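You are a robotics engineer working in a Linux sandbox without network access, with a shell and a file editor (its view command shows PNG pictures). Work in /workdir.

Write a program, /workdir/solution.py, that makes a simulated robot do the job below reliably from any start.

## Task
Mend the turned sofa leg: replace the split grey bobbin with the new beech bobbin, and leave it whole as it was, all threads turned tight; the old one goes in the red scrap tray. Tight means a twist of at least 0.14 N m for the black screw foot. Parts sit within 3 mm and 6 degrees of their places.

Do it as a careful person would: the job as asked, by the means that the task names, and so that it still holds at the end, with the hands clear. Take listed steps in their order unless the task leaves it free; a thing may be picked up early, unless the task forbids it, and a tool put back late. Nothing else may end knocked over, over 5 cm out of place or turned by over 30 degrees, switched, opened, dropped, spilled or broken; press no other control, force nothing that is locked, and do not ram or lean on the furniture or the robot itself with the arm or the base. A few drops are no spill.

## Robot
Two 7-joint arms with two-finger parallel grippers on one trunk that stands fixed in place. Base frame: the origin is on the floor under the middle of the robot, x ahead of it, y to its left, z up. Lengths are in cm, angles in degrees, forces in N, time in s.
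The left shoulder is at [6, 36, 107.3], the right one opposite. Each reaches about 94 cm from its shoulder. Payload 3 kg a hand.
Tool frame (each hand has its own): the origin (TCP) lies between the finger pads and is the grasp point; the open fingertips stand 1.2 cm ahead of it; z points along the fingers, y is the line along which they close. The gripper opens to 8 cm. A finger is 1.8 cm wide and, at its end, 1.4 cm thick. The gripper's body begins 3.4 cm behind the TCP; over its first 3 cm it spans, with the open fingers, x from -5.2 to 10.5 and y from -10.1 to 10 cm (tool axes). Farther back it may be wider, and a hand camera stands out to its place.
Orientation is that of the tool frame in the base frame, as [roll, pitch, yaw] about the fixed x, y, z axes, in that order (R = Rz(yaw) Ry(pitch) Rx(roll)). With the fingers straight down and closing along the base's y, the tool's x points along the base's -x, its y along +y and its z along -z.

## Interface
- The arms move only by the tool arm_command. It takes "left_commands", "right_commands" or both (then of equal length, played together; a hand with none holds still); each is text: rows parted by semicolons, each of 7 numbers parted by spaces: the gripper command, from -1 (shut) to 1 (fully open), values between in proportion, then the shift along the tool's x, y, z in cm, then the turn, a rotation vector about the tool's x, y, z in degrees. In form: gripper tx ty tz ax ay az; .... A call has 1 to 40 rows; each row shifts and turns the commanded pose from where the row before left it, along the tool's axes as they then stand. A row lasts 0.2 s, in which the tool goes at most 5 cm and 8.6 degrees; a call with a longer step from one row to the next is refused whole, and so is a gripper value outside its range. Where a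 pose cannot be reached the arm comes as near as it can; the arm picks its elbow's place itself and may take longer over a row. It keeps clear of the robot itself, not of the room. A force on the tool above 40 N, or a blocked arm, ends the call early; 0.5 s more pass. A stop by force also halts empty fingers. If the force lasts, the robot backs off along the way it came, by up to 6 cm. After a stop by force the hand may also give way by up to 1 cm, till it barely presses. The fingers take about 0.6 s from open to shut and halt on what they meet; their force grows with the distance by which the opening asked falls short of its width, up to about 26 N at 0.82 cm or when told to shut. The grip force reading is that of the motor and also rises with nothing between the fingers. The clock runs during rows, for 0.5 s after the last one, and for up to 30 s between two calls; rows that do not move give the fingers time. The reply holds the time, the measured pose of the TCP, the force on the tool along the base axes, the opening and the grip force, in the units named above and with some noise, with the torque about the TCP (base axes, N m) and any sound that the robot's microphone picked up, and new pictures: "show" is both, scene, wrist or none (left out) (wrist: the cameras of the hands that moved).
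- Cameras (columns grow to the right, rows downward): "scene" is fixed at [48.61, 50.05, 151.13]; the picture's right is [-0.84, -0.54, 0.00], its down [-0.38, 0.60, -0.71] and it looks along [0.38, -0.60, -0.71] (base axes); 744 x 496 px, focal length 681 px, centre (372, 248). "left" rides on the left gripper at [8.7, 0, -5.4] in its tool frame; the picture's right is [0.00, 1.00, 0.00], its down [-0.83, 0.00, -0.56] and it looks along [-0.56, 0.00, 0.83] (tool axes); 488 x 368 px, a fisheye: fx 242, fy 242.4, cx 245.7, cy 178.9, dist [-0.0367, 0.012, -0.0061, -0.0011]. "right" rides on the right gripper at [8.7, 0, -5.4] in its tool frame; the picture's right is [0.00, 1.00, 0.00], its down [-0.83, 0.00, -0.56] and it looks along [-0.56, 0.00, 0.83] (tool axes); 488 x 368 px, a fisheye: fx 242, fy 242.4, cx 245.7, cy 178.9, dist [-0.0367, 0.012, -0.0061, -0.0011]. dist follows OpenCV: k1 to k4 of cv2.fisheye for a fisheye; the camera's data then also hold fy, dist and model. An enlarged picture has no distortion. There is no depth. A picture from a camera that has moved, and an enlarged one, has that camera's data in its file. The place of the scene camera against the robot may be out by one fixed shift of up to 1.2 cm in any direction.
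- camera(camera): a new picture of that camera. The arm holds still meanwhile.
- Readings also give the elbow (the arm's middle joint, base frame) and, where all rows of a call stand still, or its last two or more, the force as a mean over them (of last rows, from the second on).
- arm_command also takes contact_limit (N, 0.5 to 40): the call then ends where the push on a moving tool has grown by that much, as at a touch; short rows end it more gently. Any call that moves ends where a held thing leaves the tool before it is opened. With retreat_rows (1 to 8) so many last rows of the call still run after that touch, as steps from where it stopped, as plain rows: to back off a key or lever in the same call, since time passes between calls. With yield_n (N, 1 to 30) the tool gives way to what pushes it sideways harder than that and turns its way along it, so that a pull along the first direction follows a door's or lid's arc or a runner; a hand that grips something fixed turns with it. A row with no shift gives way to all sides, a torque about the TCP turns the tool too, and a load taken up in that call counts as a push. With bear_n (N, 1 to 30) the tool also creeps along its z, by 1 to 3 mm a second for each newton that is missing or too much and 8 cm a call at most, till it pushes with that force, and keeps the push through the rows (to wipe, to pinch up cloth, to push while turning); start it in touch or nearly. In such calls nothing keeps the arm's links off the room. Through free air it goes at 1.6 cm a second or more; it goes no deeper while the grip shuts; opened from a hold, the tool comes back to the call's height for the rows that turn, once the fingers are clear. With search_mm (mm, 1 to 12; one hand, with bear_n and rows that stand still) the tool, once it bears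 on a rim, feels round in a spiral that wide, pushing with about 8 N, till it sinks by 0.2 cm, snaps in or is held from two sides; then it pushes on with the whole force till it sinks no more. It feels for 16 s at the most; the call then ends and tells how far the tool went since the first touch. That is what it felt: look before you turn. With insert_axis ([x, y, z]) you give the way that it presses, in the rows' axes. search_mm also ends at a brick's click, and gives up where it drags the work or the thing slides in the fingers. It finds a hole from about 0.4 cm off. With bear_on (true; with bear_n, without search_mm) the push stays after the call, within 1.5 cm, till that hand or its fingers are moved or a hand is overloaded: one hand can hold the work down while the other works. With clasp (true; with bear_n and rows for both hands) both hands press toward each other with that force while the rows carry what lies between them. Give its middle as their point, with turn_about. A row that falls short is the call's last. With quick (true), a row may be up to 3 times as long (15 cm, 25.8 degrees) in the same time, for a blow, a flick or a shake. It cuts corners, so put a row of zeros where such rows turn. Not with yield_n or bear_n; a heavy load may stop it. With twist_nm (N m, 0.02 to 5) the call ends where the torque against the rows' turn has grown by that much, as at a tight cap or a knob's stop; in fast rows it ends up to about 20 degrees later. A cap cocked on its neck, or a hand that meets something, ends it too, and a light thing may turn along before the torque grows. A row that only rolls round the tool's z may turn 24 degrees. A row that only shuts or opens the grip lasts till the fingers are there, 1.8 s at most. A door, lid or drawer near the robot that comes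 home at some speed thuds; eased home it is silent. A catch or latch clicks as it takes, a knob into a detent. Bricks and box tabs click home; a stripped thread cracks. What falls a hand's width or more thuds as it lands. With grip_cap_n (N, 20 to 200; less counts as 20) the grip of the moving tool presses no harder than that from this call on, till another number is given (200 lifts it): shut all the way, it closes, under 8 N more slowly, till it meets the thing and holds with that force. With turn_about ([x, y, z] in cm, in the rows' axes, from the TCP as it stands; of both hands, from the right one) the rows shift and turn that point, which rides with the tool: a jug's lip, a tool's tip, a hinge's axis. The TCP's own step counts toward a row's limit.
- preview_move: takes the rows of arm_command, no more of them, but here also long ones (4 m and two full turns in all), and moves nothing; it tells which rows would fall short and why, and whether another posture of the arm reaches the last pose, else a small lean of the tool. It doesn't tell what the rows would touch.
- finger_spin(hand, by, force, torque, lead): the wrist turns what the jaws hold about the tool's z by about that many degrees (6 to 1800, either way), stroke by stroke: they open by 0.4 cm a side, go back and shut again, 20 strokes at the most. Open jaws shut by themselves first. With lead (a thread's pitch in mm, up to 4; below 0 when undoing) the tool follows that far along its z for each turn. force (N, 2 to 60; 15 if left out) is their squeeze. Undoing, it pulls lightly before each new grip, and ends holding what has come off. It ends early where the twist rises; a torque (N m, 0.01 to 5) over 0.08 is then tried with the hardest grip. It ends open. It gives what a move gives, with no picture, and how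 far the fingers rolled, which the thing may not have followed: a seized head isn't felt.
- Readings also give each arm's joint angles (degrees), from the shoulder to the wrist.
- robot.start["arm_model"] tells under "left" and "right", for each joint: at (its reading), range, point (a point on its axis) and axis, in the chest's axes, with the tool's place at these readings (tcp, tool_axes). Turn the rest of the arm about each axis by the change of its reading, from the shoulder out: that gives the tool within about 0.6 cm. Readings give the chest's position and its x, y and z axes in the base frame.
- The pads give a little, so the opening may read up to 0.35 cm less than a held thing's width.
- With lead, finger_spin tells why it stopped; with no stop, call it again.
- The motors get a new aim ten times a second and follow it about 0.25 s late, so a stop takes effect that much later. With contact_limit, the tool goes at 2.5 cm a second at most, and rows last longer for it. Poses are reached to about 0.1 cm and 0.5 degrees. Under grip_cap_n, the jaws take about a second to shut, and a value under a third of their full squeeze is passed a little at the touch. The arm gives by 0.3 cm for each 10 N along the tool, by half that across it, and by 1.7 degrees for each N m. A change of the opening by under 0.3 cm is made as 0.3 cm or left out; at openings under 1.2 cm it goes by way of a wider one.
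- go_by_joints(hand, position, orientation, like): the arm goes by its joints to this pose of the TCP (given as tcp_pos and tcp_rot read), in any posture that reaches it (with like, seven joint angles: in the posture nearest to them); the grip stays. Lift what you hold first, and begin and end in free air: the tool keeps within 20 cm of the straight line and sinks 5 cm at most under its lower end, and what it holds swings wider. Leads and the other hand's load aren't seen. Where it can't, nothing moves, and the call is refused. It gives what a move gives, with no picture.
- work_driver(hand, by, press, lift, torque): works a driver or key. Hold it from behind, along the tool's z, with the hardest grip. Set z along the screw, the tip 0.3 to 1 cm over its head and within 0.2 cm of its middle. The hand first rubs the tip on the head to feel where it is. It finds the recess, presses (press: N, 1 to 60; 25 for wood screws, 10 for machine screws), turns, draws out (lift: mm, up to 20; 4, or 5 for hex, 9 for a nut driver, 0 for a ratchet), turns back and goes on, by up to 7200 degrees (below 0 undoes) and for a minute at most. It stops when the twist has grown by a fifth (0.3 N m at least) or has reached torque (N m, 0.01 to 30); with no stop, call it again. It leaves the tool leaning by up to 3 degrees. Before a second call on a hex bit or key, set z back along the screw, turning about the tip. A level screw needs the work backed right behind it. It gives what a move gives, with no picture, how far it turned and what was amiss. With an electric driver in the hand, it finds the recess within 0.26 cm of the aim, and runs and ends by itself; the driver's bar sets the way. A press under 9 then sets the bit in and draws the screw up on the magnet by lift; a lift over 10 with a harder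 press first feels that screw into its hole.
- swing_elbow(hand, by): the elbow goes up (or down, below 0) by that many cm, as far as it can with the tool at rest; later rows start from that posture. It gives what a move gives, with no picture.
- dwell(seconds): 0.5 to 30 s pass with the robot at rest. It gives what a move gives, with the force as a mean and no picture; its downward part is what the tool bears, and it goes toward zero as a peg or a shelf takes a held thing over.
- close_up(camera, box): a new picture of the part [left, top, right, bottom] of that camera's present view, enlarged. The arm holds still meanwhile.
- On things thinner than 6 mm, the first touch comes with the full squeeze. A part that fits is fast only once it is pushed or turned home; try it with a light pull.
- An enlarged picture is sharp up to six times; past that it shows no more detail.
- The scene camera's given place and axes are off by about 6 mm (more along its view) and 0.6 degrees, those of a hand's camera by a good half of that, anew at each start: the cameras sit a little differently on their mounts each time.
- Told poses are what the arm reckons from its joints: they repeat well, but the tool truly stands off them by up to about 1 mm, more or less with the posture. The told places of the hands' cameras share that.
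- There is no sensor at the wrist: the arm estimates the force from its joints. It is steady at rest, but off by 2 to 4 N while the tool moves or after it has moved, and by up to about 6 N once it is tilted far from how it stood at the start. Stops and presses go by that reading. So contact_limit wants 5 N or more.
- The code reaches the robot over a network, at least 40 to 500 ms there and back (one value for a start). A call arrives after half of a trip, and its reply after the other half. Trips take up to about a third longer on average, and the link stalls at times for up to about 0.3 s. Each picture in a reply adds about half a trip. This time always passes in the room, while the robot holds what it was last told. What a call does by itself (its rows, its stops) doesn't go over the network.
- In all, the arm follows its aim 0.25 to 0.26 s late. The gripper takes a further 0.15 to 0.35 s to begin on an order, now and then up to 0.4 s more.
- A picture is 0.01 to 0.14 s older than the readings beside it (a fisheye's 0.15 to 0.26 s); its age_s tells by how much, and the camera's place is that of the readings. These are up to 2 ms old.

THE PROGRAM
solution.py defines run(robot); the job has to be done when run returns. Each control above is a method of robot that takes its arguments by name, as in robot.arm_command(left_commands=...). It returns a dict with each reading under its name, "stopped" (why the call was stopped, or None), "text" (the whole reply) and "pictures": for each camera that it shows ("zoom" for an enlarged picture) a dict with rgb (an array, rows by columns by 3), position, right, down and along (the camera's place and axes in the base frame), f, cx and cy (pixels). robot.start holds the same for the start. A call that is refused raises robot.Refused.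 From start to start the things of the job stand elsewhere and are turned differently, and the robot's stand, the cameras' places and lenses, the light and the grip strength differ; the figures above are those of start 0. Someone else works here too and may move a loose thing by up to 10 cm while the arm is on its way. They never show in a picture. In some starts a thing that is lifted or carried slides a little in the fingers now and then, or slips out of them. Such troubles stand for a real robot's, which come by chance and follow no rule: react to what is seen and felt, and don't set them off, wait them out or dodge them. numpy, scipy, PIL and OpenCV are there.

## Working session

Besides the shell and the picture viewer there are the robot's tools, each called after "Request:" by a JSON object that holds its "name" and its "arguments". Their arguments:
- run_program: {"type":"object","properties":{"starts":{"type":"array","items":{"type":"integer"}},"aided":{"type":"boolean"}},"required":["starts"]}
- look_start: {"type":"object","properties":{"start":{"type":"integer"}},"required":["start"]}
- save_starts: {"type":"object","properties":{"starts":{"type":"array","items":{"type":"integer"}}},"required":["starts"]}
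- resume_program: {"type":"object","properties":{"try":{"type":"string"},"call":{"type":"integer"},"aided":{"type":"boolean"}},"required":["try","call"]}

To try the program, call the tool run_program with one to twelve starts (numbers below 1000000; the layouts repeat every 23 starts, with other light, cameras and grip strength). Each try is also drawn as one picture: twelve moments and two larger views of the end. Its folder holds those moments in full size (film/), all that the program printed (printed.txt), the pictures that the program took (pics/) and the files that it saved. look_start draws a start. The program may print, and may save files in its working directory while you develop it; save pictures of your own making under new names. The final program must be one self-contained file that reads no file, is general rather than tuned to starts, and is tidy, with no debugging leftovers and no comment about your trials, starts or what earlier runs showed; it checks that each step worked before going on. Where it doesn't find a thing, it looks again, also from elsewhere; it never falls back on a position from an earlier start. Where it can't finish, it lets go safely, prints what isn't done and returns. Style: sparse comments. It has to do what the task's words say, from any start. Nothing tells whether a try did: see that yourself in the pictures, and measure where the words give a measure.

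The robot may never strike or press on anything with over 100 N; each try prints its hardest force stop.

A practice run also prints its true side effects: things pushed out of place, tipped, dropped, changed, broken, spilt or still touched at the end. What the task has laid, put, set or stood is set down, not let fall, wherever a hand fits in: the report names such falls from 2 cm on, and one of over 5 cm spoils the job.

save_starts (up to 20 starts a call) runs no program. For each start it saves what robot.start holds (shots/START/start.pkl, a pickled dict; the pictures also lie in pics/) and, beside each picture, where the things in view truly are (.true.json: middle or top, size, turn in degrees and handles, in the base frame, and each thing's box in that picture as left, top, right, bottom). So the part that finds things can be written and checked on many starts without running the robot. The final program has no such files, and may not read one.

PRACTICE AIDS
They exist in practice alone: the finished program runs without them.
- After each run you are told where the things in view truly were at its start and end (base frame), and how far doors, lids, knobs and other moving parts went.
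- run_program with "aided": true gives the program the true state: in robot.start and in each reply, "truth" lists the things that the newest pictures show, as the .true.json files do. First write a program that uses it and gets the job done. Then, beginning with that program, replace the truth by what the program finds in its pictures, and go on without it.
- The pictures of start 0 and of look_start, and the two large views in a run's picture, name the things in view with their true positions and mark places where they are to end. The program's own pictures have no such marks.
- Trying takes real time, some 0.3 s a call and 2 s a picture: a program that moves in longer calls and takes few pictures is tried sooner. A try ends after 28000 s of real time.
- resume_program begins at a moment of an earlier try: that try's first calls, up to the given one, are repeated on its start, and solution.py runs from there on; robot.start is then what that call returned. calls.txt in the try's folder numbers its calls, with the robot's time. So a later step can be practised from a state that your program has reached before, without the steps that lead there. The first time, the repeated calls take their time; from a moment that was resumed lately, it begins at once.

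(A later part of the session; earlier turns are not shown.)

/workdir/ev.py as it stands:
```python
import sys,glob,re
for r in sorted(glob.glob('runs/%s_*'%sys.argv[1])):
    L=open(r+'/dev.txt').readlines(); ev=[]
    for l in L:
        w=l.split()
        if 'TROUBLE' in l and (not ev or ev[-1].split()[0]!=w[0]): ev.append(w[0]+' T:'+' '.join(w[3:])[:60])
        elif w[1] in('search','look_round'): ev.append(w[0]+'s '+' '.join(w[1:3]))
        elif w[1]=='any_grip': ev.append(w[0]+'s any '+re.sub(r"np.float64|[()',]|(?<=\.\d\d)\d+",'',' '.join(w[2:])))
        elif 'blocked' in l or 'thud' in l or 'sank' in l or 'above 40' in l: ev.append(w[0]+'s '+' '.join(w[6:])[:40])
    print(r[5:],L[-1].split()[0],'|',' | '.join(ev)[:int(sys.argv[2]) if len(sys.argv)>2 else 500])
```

Request:
{"name": "run_program", "arguments": {"starts": [202,212,213,214,215,216,217,218,219,220,221,222], "aided": true}}

```text
start 202: the program ran to its end; ended at 529 s after 246 calls; force stops 0; side effects: none; picture: runs/033_start202/film.png
truly, at the start (base frame, cm): new beech bobbin middle [75.9, 9.3, 74.2], turned 8.0 degrees; dark leg collar middle [76.5, -3.5, 77.8], turned -90.0 degrees; grey leg baluster middle [76.5, -3.5, 79.6], turned -90.0 degrees; white leg bead middle [76.5, -3.5, 81.5], turned -90.0 degrees; brass leg ferrule middle [76.5, -3.5, 82.6], turned -90.0 degrees; black screw foot middle [76.5, -3.5, 84.1], turned -90.0 degrees; split grey bobbin middle [76.5, -3.5, 76.0], turned -90.0 degrees; scrap tray top [71.9, -15.7, 73.4], turned -100.0 degrees; green velvet swatch middle [64.0, 23.8, 74.4], turned -90.0 degrees; teal corduroy swatch middle [62.0, 31.4, 74.4], turned -90.0 degrees; ribbed card rest middle [72.0, 27.6, 73.6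], turned -90.0 degrees; red canvas swatch middle [78.0, 23.8, 74.4], turned -90.0 degrees; blue twill swatch middle [78.2, 31.4, 74.4], turned -90.0 degrees; brass post cap middle [60.0, 37.8, 73.6], turned -90.0 degrees; red scrap tray middle [71.9, -15.7, 74.4], turned -100.0 degrees; brass post cap middle [60.0, 42.6, 73.6], turned -90.0 degrees
truly, at the end (base frame, cm): new beech bobbin middle [76.5, -3.5, 76.0], turned 29.0 degrees; dark leg collar middle [76.5, -3.5, 77.8], turned -88.0 degrees; grey leg baluster middle [76.5, -3.5, 79.6], turned -89.0 degrees; white leg bead middle [76.5, -3.5, 81.5], turned -87.0 degrees; brass leg ferrule middle [76.5, -3.5, 82.6], turned -89.0 degrees; black screw foot middle [76.5, -3.5, 84.1], turned -81.0 degrees; split grey bobbin middle [72.0, -15.7, 74.6], turned -85.0 degrees; scrap tray top [71.9, -15.7, 73.4], turned -100.0 degrees; brass post cap middle [60.0, 37.8, 73.6], turned -90.0 degrees; brass post cap middle [60.0, 42.6, 73.6], turned -90.0 degrees; teal corduroy swatch middle [62.0, 31.4, 74.4], turned -90.0 degrees; pink linen swatch middle [63.3, 49.0, 74.4], turned -90.0 degrees; green velvet swatch middle [64.0, 23.8, 74.4], turned -90.0 degrees
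The leg is mended.
clock 528.7

start 212: the program ran to its end; ended at 485 s after 247 calls; force stops 0; side effects: none; picture: runs/033_start212/film.png
truly, at the start (base frame, cm): new beech bobbin middle [63.9, -3.0, 74.2], turned 173.0 degrees; dark leg collar middle [76.5, -8.5, 77.8], turned -90.0 degrees; grey leg baluster middle [76.5, -8.5, 79.6], turned -90.0 degrees; white leg bead middle [76.5, -8.5, 81.5], turned -90.0 degrees; brass leg ferrule middle [76.5, -8.5, 82.6], turned -90.0 degrees; black screw foot middle [76.5, -8.5, 84.1], turned -90.0 degrees; split grey bobbin middle [76.5, -8.5, 76.0], turned -90.0 degrees; scrap tray top [64.8, -17.2, 73.4], turned -84.0 degrees; green velvet swatch middle [64.0, 18.8, 74.4], turned -90.0 degrees; teal corduroy swatch middle [62.0, 26.4, 74.4], turned -90.0 degrees; ribbed card rest middle [72.0, 22.6, 73.6], turned -90.0 degrees; red canvas swatch middle [78.0, 18.8, 74.4], turned -90.0 degrees; brass post cap middle [60.0, 32.8, 73.6], turned -90.0 degrees; blue twill swatch middle [78.2, 26.4, 74.4], turned -90.0 degrees; red scrap tray middle [64.8, -17.2, 74.4], turned -84.0 degrees; brass post cap middle [60.0, 37.6, 73.6], turned -90.0 degrees
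truly, at the end (base frame, cm): new beech bobbin middle [76.5, -8.5, 76.0], turned -147.0 degrees; dark leg collar middle [76.5, -8.5, 77.8], turned -88.0 degrees; grey leg baluster middle [76.5, -8.5, 79.6], turned -87.0 degrees; white leg bead middle [76.5, -8.5, 81.5], turned -142.0 degrees; brass leg ferrule middle [76.5, -8.5, 82.6], turned -89.0 degrees; black screw foot middle [76.5, -8.5, 84.1], turned 73.0 degrees; split grey bobbin middle [65.0, -17.2, 74.6], turned -123.0 degrees; scrap tray top [64.8, -17.2, 73.4], turned -84.0 degrees; brass post cap middle [60.0, 37.6, 73.6], turned -90.0 degrees; brass post cap middle [60.0, 32.8, 73.6], turned -90.0 degrees; pink linen swatch middle [63.3, 44.0, 74.4], turned -90.0 degrees; teal corduroy swatch middle [62.0, 26.4, 74.4], turned -90.0 degrees; green velvet swatch middle [64.0, 18.8, 74.4], turned -90.0 degrees
The leg is mended.
clock 485.4

start 213: the program ran to its end; ended at 547 s after 256 calls; force stops 0; side effects: none; picture: runs/033_start213/film.png
truly, at the start (base frame, cm): new beech bobbin middle [81.9, 18.1, 74.2], turned -26.0 degrees; dark leg collar middle [76.5, 1.5, 77.8], turned -90.0 degrees; grey leg baluster middle [76.5, 1.5, 79.6], turned -90.0 degrees; white leg bead middle [76.5, 1.5, 81.5], turned -90.0 degrees; brass leg ferrule middle [76.5, 1.5, 82.6], turned -90.0 degrees; black screw foot middle [76.5, 1.5, 84.1], turned -90.0 degrees; split grey bobbin middle [76.5, 1.5, 76.0], turned -90.0 degrees; scrap tray top [79.2, -11.6, 73.4], turned -118.0 degrees; red scrap tray middle [79.2, -11.6, 74.4], turned -118.0 degrees; green velvet swatch middle [64.0, 28.8, 74.4], turned -90.0 degrees; teal corduroy swatch middle [62.0, 36.4, 74.4],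 turned -90.0 degrees; ribbed card rest middle [72.0, 32.6, 73.6], turned -90.0 degrees; red canvas swatch middle [78.0, 28.8, 74.4], turned -90.0 degrees; brass post cap middle [60.0, 42.8, 73.6], turned -90.0 degrees
truly, at the end (base frame, cm): new beech bobbin middle [76.5, 1.5, 76.0], turned -38.0 degrees; dark leg collar middle [76.5, 1.5, 77.8], turned -79.0 degrees; grey leg baluster middle [76.5, 1.5, 79.6], turned -93.0 degrees; white leg bead middle [76.5, 1.5, 81.5], turned -90.0 degrees; brass leg ferrule middle [76.5, 1.5, 82.6], turned -90.0 degrees; black screw foot middle [76.5, 1.5, 84.1], turned 77.0 degrees; split grey bobbin middle [79.0, -11.6, 74.6], turned -81.0 degrees; scrap tray top [79.2, -11.6, 73.4], turned -118.0 degrees; brass post cap middle [60.0, 42.8, 73.6], turned -90.0 degrees; teal corduroy swatch middle [62.0, 36.4, 74.4], turned -90.0 degrees; brass post cap middle [60.0, 47.6, 73.6], turned -90.0 degrees; green velvet swatch middle [64.0, 28.8, 74.4], turned -90.0 degrees; pink linen swatch middle [63.3, 54.0, 74.4], turned -90.0 degrees
The leg is mended.
clock 547.0

start 214: the program ran to its end; ended at 506 s after 257 calls; force stops 0; side effects: none; picture: runs/033_start214/film.png
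truly, at the start (base frame, cm): new beech bobbin middle [69.9, 12.0, 74.2], turned -89.0 degrees; dark leg collar middle [76.5, 1.5, 77.8], turned -90.0 degrees; grey leg baluster middle [76.5, 1.5, 79.6], turned -90.0 degrees; white leg bead middle [76.5, 1.5, 81.5], turned -90.0 degrees; brass leg ferrule middle [76.5, 1.5, 82.6], turned -90.0 degrees; black screw foot middle [76.5, 1.5, 84.1], turned -90.0 degrees; split grey bobbin middle [76.5, 1.5, 76.0], turned -90.0 degrees; scrap tray top [80.0, -9.9, 73.4], turned -74.0 degrees; green velvet swatch middle [64.0, 28.8, 74.4], turned -90.0 degrees; teal corduroy swatch middle [62.0, 36.4, 74.4], turned -90.0 degrees; ribbed card rest middle [72.0, 32.6, 73.6], turned -90.0 degrees; brass post cap middle [60.0, 42.8, 73.6], turned -90.0 degrees; red canvas swatch middle [78.0, 28.8, 74.4], turned -90.0 degrees; blue twill swatch middle [78.2, 36.4, 74.4], turned -90.0 degrees; brass post cap middle [60.0, 47.6, 73.6], turned -90.0 degrees; sample book back board middle [74.2, 45.2, 76.0], turned -90.0 degrees
truly, at the end (base frame, cm): new beech bobbin middle [76.5, 1.5, 76.0], turned -73.0 degrees; dark leg collar middle [76.5, 1.5, 77.8], turned -89.0 degrees; grey leg baluster middle [76.5, 1.5, 79.6], turned -88.0 degrees; white leg bead middle [76.5, 1.5, 81.5], turned -89.0 degrees; brass leg ferrule middle [76.5, 1.5, 82.6], turned -90.0 degrees; black screw foot middle [76.5, 1.5, 84.1], turned 70.0 degrees; split grey bobbin middle [80.3, -10.2, 74.6], turned -143.0 degrees; scrap tray top [80.0, -9.9, 73.4], turned -74.0 degrees; brass post cap middle [60.0, 42.8, 73.6], turned -90.0 degrees; teal corduroy swatch middle [62.0, 36.4, 74.4], turned -90.0 degrees; brass post cap middle [60.0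, 47.6, 73.6], turned -90.0 degrees; green velvet swatch middle [64.0, 28.8, 74.4], turned -90.0 degrees; pink linen swatch middle [63.3, 54.0, 74.4], turned -90.0 degrees
The leg is mended.
clock 506.3

start 215: the program ran to its end; ended at 566 s after 262 calls; force stops 0; side effects: none; picture: runs/033_start215/film.png
truly, at the start (base frame, cm): new beech bobbin middle [82.5, 11.5, 74.2], turned -134.0 degrees; dark leg collar middle [76.5, -3.5, 77.8], turned -90.0 degrees; grey leg baluster middle [76.5, -3.5, 79.6], turned -90.0 degrees; white leg bead middle [76.5, -3.5, 81.5], turned -90.0 degrees; brass leg ferrule middle [76.5, -3.5, 82.6], turned -90.0 degrees; black screw foot middle [76.5, -3.5, 84.1], turned -90.0 degrees; split grey bobbin middle [76.5, -3.5, 76.0], turned -90.0 degrees; scrap tray top [75.4, -15.1, 73.4], turned -83.0 degrees; green velvet swatch middle [64.0, 23.8, 74.4], turned -90.0 degrees; teal corduroy swatch middle [62.0, 31.4, 74.4], turned -90.0 degrees; brass post cap middle [60.0, 37.8, 73.6], turned -90.0 degrees; brass post cap middle [60.0, 42.6, 73.6], turned -90.0 degrees; red scrap tray middle [75.4, -15.1, 74.4], turned -83.0 degrees; ribbed card rest middle [72.0, 27.6, 73.6], turned -90.0 degrees; red canvas swatch middle [78.0, 23.8, 74.4], turned -90.0 degrees; pink linen swatch middle [63.3, 49.0, 74.4], turned -90.0 degrees
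truly, at the end (base frame, cm): new beech bobbin middle [76.5, -3.5, 76.0], turned -144.0 degrees; dark leg collar middle [76.5, -3.5, 77.8], turned -86.0 degrees; grey leg baluster middle [76.5, -3.5, 79.6], turned -86.0 degrees; white leg bead middle [76.5, -3.5, 81.5], turned -89.0 degrees; brass leg ferrule middle [76.5, -3.5, 82.6], turned -86.0 degrees; black screw foot middle [76.5, -3.5, 84.1], turned 82.0 degrees; split grey bobbin middle [75.0, -14.9, 74.6], turned -74.0 degrees; scrap tray top [75.4, -15.1, 73.4], turned -83.0 degrees; brass post cap middle [60.0, 37.8, 73.6], turned -90.0 degrees; brass post cap middle [60.0, 42.6, 73.6], turned -90.0 degrees; teal corduroy swatch middle [62.0, 31.4, 74.4], turned -90.0 degrees; pink linen swatch middle [63.3, 49.0, 74.4], turned -90.0 degrees; green velvet swatch middle [64.0, 23.8, 74.4], turned -90.0 degrees
The leg is mended.
clock 566.3

start 216: the program ran to its end; ended at 581 s after 276 calls; force stops 0; side effects: none; picture: runs/033_start216/film.png
truly, at the start (base frame, cm): new beech bobbin middle [81.5, 11.6, 74.2], turned 159.0 degrees; dark leg collar middle [76.5, 1.5, 77.8], turned -90.0 degrees; grey leg baluster middle [76.5, 1.5, 79.6], turned -90.0 degrees; white leg bead middle [76.5, 1.5, 81.5], turned -90.0 degrees; brass leg ferrule middle [76.5, 1.5, 82.6], turned -90.0 degrees; black screw foot middle [76.5, 1.5, 84.1], turned -90.0 degrees; split grey bobbin middle [76.5, 1.5, 76.0], turned -90.0 degrees; scrap tray top [75.2, -12.1, 73.4], turned -106.0 degrees; green velvet swatch middle [64.0, 28.8, 74.4], turned -90.0 degrees; teal corduroy swatch middle [62.0, 36.4, 74.4], turned -90.0 degrees; red canvas swatch middle [78.0, 28.8, 74.4],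 turned -90.0 degrees; ribbed card rest middle [72.0, 32.6, 73.6], turned -90.0 degrees; blue twill swatch middle [78.2, 36.4, 74.4], turned -90.0 degrees; red scrap tray middle [75.2, -12.1, 74.4], turned -106.0 degrees; brass post cap middle [60.0, 42.8, 73.6], turned -90.0 degrees; sample book back board middle [74.2, 45.2, 76.0], turned -90.0 degrees
truly, at the end (base frame, cm): new beech bobbin middle [76.5, 1.5, 76.0], turned 71.0 degrees; dark leg collar middle [76.5, 1.5, 77.8], turned -80.0 degrees; grey leg baluster middle [76.5, 1.5, 79.6], turned -89.0 degrees; white leg bead middle [76.5, 1.5, 81.5], turned -90.0 degrees; brass leg ferrule middle [76.5, 1.5, 82.6], turned -90.0 degrees; black screw foot middle [76.5, 1.5, 84.1], turned 74.0 degrees; split grey bobbin middle [75.1, -12.0, 74.6], turned -88.0 degrees; scrap tray top [75.2, -12.1, 73.4], turned -106.0 degrees; brass post cap middle [60.0, 42.8, 73.6], turned -90.0 degrees; teal corduroy swatch middle [62.0, 36.4, 74.4], turned -90.0 degrees; brass post cap middle [60.0, 47.6, 73.6], turned -90.0 degrees; green velvet swatch middle [64.0, 28.8, 74.4], turned -90.0 degrees; pink linen swatch middle [63.3, 54.0, 74.4], turned -90.0 degrees
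The leg is mended.
clock 581.2

start 217: the program ran to its end; ended at 515 s after 256 calls; force stops 0; side effects: none; picture: runs/033_start217/film.png
truly, at the start (base frame, cm): new beech bobbin middle [81.3, 15.1, 74.2], turned 48.0 degrees; dark leg collar middle [76.5, 1.5, 77.8], turned -90.0 degrees; grey leg baluster middle [76.5, 1.5, 79.6], turned -90.0 degrees; white leg bead middle [76.5, 1.5, 81.5], turned -90.0 degrees; brass leg ferrule middle [76.5, 1.5, 82.6], turned -90.0 degrees; black screw foot middle [76.5, 1.5, 84.1], turned -90.0 degrees; split grey bobbin middle [76.5, 1.5, 76.0], turned -90.0 degrees; scrap tray top [72.4, -11.8, 73.4], turned -62.0 degrees; green velvet swatch middle [64.0, 28.8, 74.4], turned -90.0 degrees; teal corduroy swatch middle [62.0, 36.4, 74.4], turned -90.0 degrees; red scrap tray middle [72.4, -11.8, 74.4], turned -62.0 degrees; ribbed card rest middle [72.0, 32.6, 73.6], turned -90.0 degrees; red canvas swatch middle [78.0, 28.8, 74.4], turned -90.0 degrees; brass post cap middle [60.0, 42.8, 73.6], turned -90.0 degrees; blue twill swatch middle [78.2, 36.4, 74.4], turned -90.0 degrees; brass post cap middle [60.0, 47.6, 73.6], turned -90.0 degrees
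truly, at the end (base frame, cm): new beech bobbin middle [76.5, 1.5, 76.0], turned 13.0 degrees; dark leg collar middle [76.5, 1.5, 77.8], turned -88.0 degrees; grey leg baluster middle [76.5, 1.5, 79.6], turned -88.0 degrees; white leg bead middle [76.5, 1.5, 81.5], turned -87.0 degrees; brass leg ferrule middle [76.5, 1.5, 82.6], turned -82.0 degrees; black screw foot middle [76.5, 1.5, 84.1], turned 71.0 degrees; split grey bobbin middle [72.4, -11.9, 74.6], turned -133.0 degrees; scrap tray top [72.4, -11.8, 73.4], turned -62.0 degrees; brass post cap middle [60.0, 42.8, 73.6], turned -90.0 degrees; teal corduroy swatch middle [62.0, 36.4, 74.4], turned -90.0 degrees; brass post cap middle [60.0, 47.6, 73.6], turned -90.0 degrees; green velvet swatch middle [64.0, 28.8, 74.4], turned -90.0 degrees; pink linen swatch middle [63.3, 54.0, 74.4], turned -90.0 degrees
The leg is mended.
clock 515.0

start 218: the program ran to its end; ended at 510 s after 245 calls; force stops 0; side effects: none; picture: runs/033_start218/film.png
truly, at the start (base frame, cm): new beech bobbin middle [68.3, 19.4, 74.2], turned 52.0 degrees; dark leg collar middle [76.5, 1.5, 77.8], turned -90.0 degrees; grey leg baluster middle [76.5, 1.5, 79.6], turned -90.0 degrees; white leg bead middle [76.5, 1.5, 81.5], turned -90.0 degrees; brass leg ferrule middle [76.5, 1.5, 82.6], turned -90.0 degrees; black screw foot middle [76.5, 1.5, 84.1], turned -90.0 degrees; split grey bobbin middle [76.5, 1.5, 76.0], turned -90.0 degrees; scrap tray top [73.2, -12.4, 73.4], turned -79.0 degrees; green velvet swatch middle [64.0, 28.8, 74.4], turned -90.0 degrees; teal corduroy swatch middle [62.0, 36.4, 74.4], turned -90.0 degrees; ribbed card rest middle [72.0, 32.6, 73.6], turned -90.0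 degrees; red canvas swatch middle [78.0, 28.8, 74.4], turned -90.0 degrees; brass post cap middle [60.0, 42.8, 73.6], turned -90.0 degrees; blue twill swatch middle [78.2, 36.4, 74.4], turned -90.0 degrees; red scrap tray middle [73.2, -12.4, 74.4], turned -79.0 degrees; brass post cap middle [60.0, 47.6, 73.6], turned -90.0 degrees
truly, at the end (base frame, cm): new beech bobbin middle [76.5, 1.5, 76.0], turned 39.0 degrees; dark leg collar middle [76.5, 1.5, 77.8], turned -90.0 degrees; grey leg baluster middle [76.5, 1.5, 79.6], turned -89.0 degrees; white leg bead middle [76.5, 1.5, 81.5], turned -89.0 degrees; brass leg ferrule middle [76.5, 1.5, 82.6], turned -88.0 degrees; black screw foot middle [76.5, 1.5, 84.1], turned 74.0 degrees; split grey bobbin middle [73.1, -12.5, 74.6], turned -152.0 degrees; scrap tray top [73.2, -12.4, 73.4], turned -79.0 degrees; brass post cap middle [60.0, 42.8, 73.6], turned -90.0 degrees; teal corduroy swatch middle [62.0, 36.4, 74.4], turned -90.0 degrees; brass post cap middle [60.0, 47.6, 73.6], turned -90.0 degrees; green velvet swatch middle [64.0, 28.8, 74.4], turned -90.0 degrees; pink linen swatch middle [63.3, 54.0, 74.4], turned -90.0 degrees
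The leg is mended.
clock 510.2

start 219: the program ran to its end; ended at 616 s after 245 calls; force stops 0; side effects: none; picture: runs/033_start219/film.png
truly, at the start (base frame, cm): new beech bobbin middle [64.1, 9.9, 74.2], turned 23.0 degrees; dark leg collar middle [76.5, 1.5, 77.8], turned -90.0 degrees; grey leg baluster middle [76.5, 1.5, 79.6], turned -90.0 degrees; white leg bead middle [76.5, 1.5, 81.5], turned -90.0 degrees; brass leg ferrule middle [76.5, 1.5, 82.6], turned -90.0 degrees; black screw foot middle [76.5, 1.5, 84.1], turned -90.0 degrees; split grey bobbin middle [76.5, 1.5, 76.0], turned -90.0 degrees; scrap tray top [79.0, -12.5, 73.4], turned -104.0 degrees; red scrap tray middle [79.0, -12.5, 74.4], turned -104.0 degrees; green velvet swatch middle [64.0, 28.8, 74.4], turned -90.0 degrees; teal corduroy swatch middle [62.0, 36.4, 74.4], turned -90.0 degrees; brass post cap middle [60.0, 42.8, 73.6], turned -90.0 degrees; ribbed card rest middle [72.0, 32.6, 73.6], turned -90.0 degrees
truly, at the end (base frame, cm): new beech bobbin middle [76.5, 1.5, 76.0], turned 13.0 degrees; dark leg collar middle [76.5, 1.5, 77.8], turned -83.0 degrees; grey leg baluster middle [76.5, 1.5, 79.6], turned -144.0 degrees; white leg bead middle [76.5, 1.5, 81.5], turned -136.0 degrees; brass leg ferrule middle [76.5, 1.5, 82.6], turned -90.0 degrees; black screw foot middle [76.5, 1.5, 84.1], turned 76.0 degrees; split grey bobbin middle [79.1, -12.8, 74.6], turned -88.0 degrees; scrap tray top [79.0, -12.5, 73.4], turned -104.0 degrees; brass post cap middle [60.0, 42.8, 73.6], turned -90.0 degrees; teal corduroy swatch middle [62.0, 36.4, 74.4], turned -90.0 degrees; brass post cap middle [60.0, 47.6, 73.6], turned -90.0 degrees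; green velvet swatch middle [64.0, 28.8, 74.4], turned -90.0 degrees; pink linen swatch middle [63.3, 54.0, 74.4], turned -90.0 degrees
The leg is mended.
clock 615.9

start 220: the program ran to its end; ended at 244 s after 119 calls; force stops 7, the hardest at 50 N; side effects: leg block is still touched; picture: runs/033_start220/film.png
truly, at the start (base frame, cm): new beech bobbin middle [59.1, 0.6, 74.2], turned -14.0 degrees; dark leg collar middle [76.5, 1.5, 77.8], turned -90.0 degrees; grey leg baluster middle [76.5, 1.5, 79.6], turned -90.0 degrees; white leg bead middle [76.5, 1.5, 81.5], turned -90.0 degrees; brass leg ferrule middle [76.5, 1.5, 82.6], turned -90.0 degrees; black screw foot middle [76.5, 1.5, 84.1], turned -90.0 degrees; split grey bobbin middle [76.5, 1.5, 76.0], turned -90.0 degrees; scrap tray top [73.6, -12.3, 73.4], turned -90.0 degrees; green velvet swatch middle [64.0, 28.8, 74.4], turned -90.0 degrees; red scrap tray middle [73.6, -12.3, 74.4], turned -90.0 degrees; teal corduroy swatch middle [62.0, 36.4, 74.4], turned -90.0 degrees; ribbed card rest middle [72.0, 32.6, 73.6], turned -90.0 degrees; brass post cap middle [60.0, 42.8, 73.6], turned -90.0 degrees; red canvas swatch middle [78.0, 28.8, 74.4], turned -90.0 degrees
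truly, at the end (base frame, cm): new beech bobbin middle [59.1, 0.6, 74.2], turned -14.0 degrees; dark leg collar middle [70.9, 18.6, 73.5], turned -107.0 degrees; grey leg baluster middle [62.0, -12.8, 74.3], turned -125.0 degrees; white leg bead middle [65.0, 12.6, 73.6], turned -103.0 degrees; brass leg ferrule middle [75.4, 12.6, 73.5], turned -125.0 degrees; black screw foot middle [66.4, 4.9, 73.9], turned 71.0 degrees; split grey bobbin middle [76.5, 1.5, 76.0], turned -87.0 degrees; scrap tray top [73.6, -12.3, 73.4], turned -90.0 degrees; red scrap tray middle [73.6, -12.3, 74.4], turned -90.0 degrees; sofa leg leaflet middle [99.2, 1.5, 86.3], turned -90.0 degrees; red canvas swatch middle [78.0, 28.8, 74.4], turned -90.0 degrees; green velvet swatch middle [64.0, 28.8, 74.4], turned -90.0 degrees; ribbed card rest middle [72.0, 32.6, 73.6], turned -90.0 degrees; blue twill swatch middle [78.2, 36.4, 74.4], turned -90.0 degrees; brass post cap middle [60.0, 42.8, 73.6], turned -90.0 degrees; teal corduroy swatch middle [62.0, 36.4, 74.4], turned -90.0 degrees
While trying to put the split bobbin into the tray: the right arm did not get where it should
While trying to put the split bobbin into the tray: the right arm did not get where it should
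While trying to put the split bobbin into the tray: the right arm did not get where it should
While trying to put the split bobbin into the tray: the right arm did not get where it should
While trying to put the split bobbin into the tray: the right arm did not get where it should
While trying to put the split bobbin into the tray: the right arm did not get where it should
Not done: put the split bobbin into the tray; put on the new bobbin; put on the collar; put on the baluster; put on the bead; put on the ferrule; put on the foot; turn the foot tight
clock 244.1

start 221: the program ran to its end; ended at 595 s after 263 calls; force stops 0; side effects: none; picture: runs/033_start221/film.png
truly, at the start (base frame, cm): new beech bobbin middle [67.0, 10.2, 74.2], turned -43.0 degrees; dark leg collar middle [76.5, 1.5, 77.8], turned -90.0 degrees; grey leg baluster middle [76.5, 1.5, 79.6], turned -90.0 degrees; white leg bead middle [76.5, 1.5, 81.5], turned -90.0 degrees; brass leg ferrule middle [76.5, 1.5, 82.6], turned -90.0 degrees; black screw foot middle [76.5, 1.5, 84.1], turned -90.0 degrees; split grey bobbin middle [76.5, 1.5, 76.0], turned -90.0 degrees; scrap tray top [78.2, -12.4, 73.4], turned -74.0 degrees; green velvet swatch middle [64.0, 28.8, 74.4], turned -90.0 degrees; teal corduroy swatch middle [62.0, 36.4, 74.4], turned -90.0 degrees; red scrap tray middle [78.2, -12.4, 74.4], turned -74.0 degrees; ribbed card rest middle [72.0, 32.6, 73.6], turned -90.0 degrees; brass post cap middle [60.0, 42.8, 73.6], turned -90.0 degrees; red canvas swatch middle [78.0, 28.8, 74.4], turned -90.0 degrees; blue twill swatch middle [78.2, 36.4, 74.4], turned -90.0 degrees; brass post cap middle [60.0, 47.6, 73.6], turned -90.0 degrees
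truly, at the end (base frame, cm): new beech bobbin middle [76.5, 1.5, 76.0], turned -52.0 degrees; dark leg collar middle [76.5, 1.5, 77.8], turned -112.0 degrees; grey leg baluster middle [76.5, 1.5, 79.6], turned -101.0 degrees; white leg bead middle [76.5, 1.5, 81.5], turned -118.0 degrees; brass leg ferrule middle [76.5, 1.5, 82.6], turned -89.0 degrees; black screw foot middle [76.5, 1.5, 84.1], turned 73.0 degrees; split grey bobbin middle [78.0, -12.4, 74.6], turned -145.0 degrees; scrap tray top [78.2, -12.4, 73.4], turned -74.0 degrees; brass post cap middle [60.0, 42.8, 73.6], turned -90.0 degrees; teal corduroy swatch middle [62.0, 36.4, 74.4], turned -90.0 degrees; brass post cap middle [60.0, 47.6, 73.6], turned -90.0 degrees; green velvet swatch middle [64.0, 28.8, 74.4], turned -90.0 degrees; pink linen swatch middle [63.3, 54.0, 74.4], turned -90.0 degrees
The leg is mended.
clock 595.0

start 222: the program ran to its end; ended at 321 s after 167 calls; force stops 0; side effects: leg collar is still touched; picture: runs/033_start222/film.png
truly, at the start (base frame, cm): new beech bobbin middle [78.8, 19.5, 74.2], turned 18.0 degrees; dark leg collar middle [76.5, 1.5, 77.8], turned -90.0 degrees; grey leg baluster middle [76.5, 1.5, 79.6], turned -90.0 degrees; white leg bead middle [76.5, 1.5, 81.5], turned -90.0 degrees; brass leg ferrule middle [76.5, 1.5, 82.6], turned -90.0 degrees; black screw foot middle [76.5, 1.5, 84.1], turned -90.0 degrees; split grey bobbin middle [76.5, 1.5, 76.0], turned -90.0 degrees; scrap tray top [75.4, -12.8, 73.4], turned -97.0 degrees; green velvet swatch middle [64.0, 28.8, 74.4], turned -90.0 degrees; teal corduroy swatch middle [62.0, 36.4, 74.4], turned -90.0 degrees; red scrap tray middle [75.4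, -12.8, 74.4], turned -97.0 degrees
truly, at the end (base frame, cm): new beech bobbin middle [76.5, 1.5, 76.0], turned -50.0 degrees; dark leg collar middle [74.0, 0.8, 87.4], turned -90.0 degrees; grey leg baluster middle [67.9, 17.1, 74.3], turned -77.0 degrees; white leg bead middle [65.0, -5.4, 73.6], turned -90.0 degrees; brass leg ferrule middle [68.0, 9.5, 73.5], turned -88.0 degrees; black screw foot middle [66.4, 2.1, 73.9], turned 68.0 degrees; split grey bobbin middle [75.6, -13.0, 74.6], turned -80.0 degrees; scrap tray top [75.4, -12.8, 73.4], turned -97.0 degrees; red scrap tray middle [75.4, -12.8, 74.4], turned -97.0 degrees; sofa leg leaflet middle [99.2, 1.5, 86.3], turned -90.0 degrees; red canvas swatch middle [78.0, 28.8, 74.4], turned -90.0 degrees; green velvet swatch middle [64.0, 28.8, 74.4], turned -90.0 degrees; ribbed card rest middle [72.0, 32.6, 73.6], turned -90.0 degrees; brass post cap middle [60.0, 42.8, 73.6], turned -90.0 degrees; blue twill swatch middle [78.2, 36.4, 74.4], turned -90.0 degrees; teal corduroy swatch middle [62.0, 36.4, 74.4], turned -90.0 degrees
While trying to put on the collar: the right arm did not get where it should
While trying to put on the collar: it found no way there; nothing moved
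While trying to put on the collar: it found no way there; nothing moved
While trying to put on the collar: it found no way there; nothing moved
While trying to put on the collar: it found no way there; nothing moved
While trying to put on the collar: it found no way there; nothing moved
Not done: put on the collar; put on the baluster; put on the bead; put on the ferrule; put on the foot; turn the foot tight
clock 320.4
```

```bash
cd /workdir; python3 ev.py 033
```

```text
033_start202 522.7 | 
033_start212 479.8 | 
033_start213 542.2 | 339.3s hand): it sank and bears again, or is he
033_start214 501.6 | 337.5s hand): it sank and bears again, or is he | 365.8s hand): it sank and bears again, or is he
033_start215 561.6 | 405.8s search foot
033_start216 576.3 | 243.6s any left bite 0.68 room 1.20 lean 8.0 0.38 | 384.6s hand): it sank and bears again, or is he
033_start217 510.2 | 399.2s hand): it sank and bears again, or is he
033_start218 505.3 | 
033_start219 610.3 | 433.8s hand): it sank and bears again, or is he
033_start220 244.1 | 234.2 T:grasp the right arm did not get where it should | 235.6 T:scrap the right arm did not get where it should | 235.6s look_round right | 236.7 T:look_round the right arm did not get where it should | 237.9 T:scrap the right arm did not get where it should | 237.9s look_round right | 239.0 T:look_round the right arm did not get where it should | 240.1 T:scrap the right arm did not get where it should | 243.0 T:set_down the right arm did not get where it should
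033_start221 589.7 | 322.4s search collar
033_start222 317.2 | 312.6 T:thread the right arm did not get where it should | 313.4s look_round right | 315.3s look_round right
```

```bash
cd /workdir && ls && wc -l src/* && cat build.sh && ls runs 2>/dev/null | tail -20
```

```text
build.sh
ctx.py
dev.py
dev.txt
devhook.py
ed.py
ev.py
ex1.py
ex10.py
ex11.py
ex12.py
ex13.py
ex2.py
ex3.py
ex4.py
ex5.py
ex6.py
ex7.py
ex8.py
ex9.py
joints.txt
kin0.py
lay.py
lg.py
lib0.py
lib1.py
m.py
mont.py
my
pics
res.sh
runs
sc1.py
sc2.py
sc3.py
sc4.py
sc5.py
sc6.py
shots
solution.py
src
src_v1
start0
summ.py
t1.py
t10.py
t11.py
t12.py
t13.py
t14.py
t15.py
t16.py
t17.py
t18.py
t19.py
t2.py
t20.py
t21.py
t22.py
t23.py
t24.py
t3.py
t4.py
t5.py
t6.py
t7.py
t8.py
t9.py
v1.py
v2.py
v3.py
v4.py
v5.py
v6.py
v7.py
v8.py
vis0.py
   48 src/a_head.py
  126 src/b_vision.py
   90 src/c_parts.py
  145 src/d_bench.py
  189 src/e_find.py
  180 src/f_arm.py
  146 src/g_plan.py
  472 src/h_job.py
 1396 total
#!/bin/bash
cd /workdir; cat src/*.py > solution.py
for f in "$@"; do cat $f >> solution.py; done
python3 -c "exec(open('solution.py').read())" && python3 -m pyflakes solution.py 2>/dev/null; wc -l solution.py
032_start204
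032_start205
032_start206
032_start207
032_start208
032_start209
032_start210
032_start211
033_start202
033_start212
033_start213
033_start214
033_start215
033_start216
033_start217
033_start218
033_start219
033_start220
033_start221
033_start222
```

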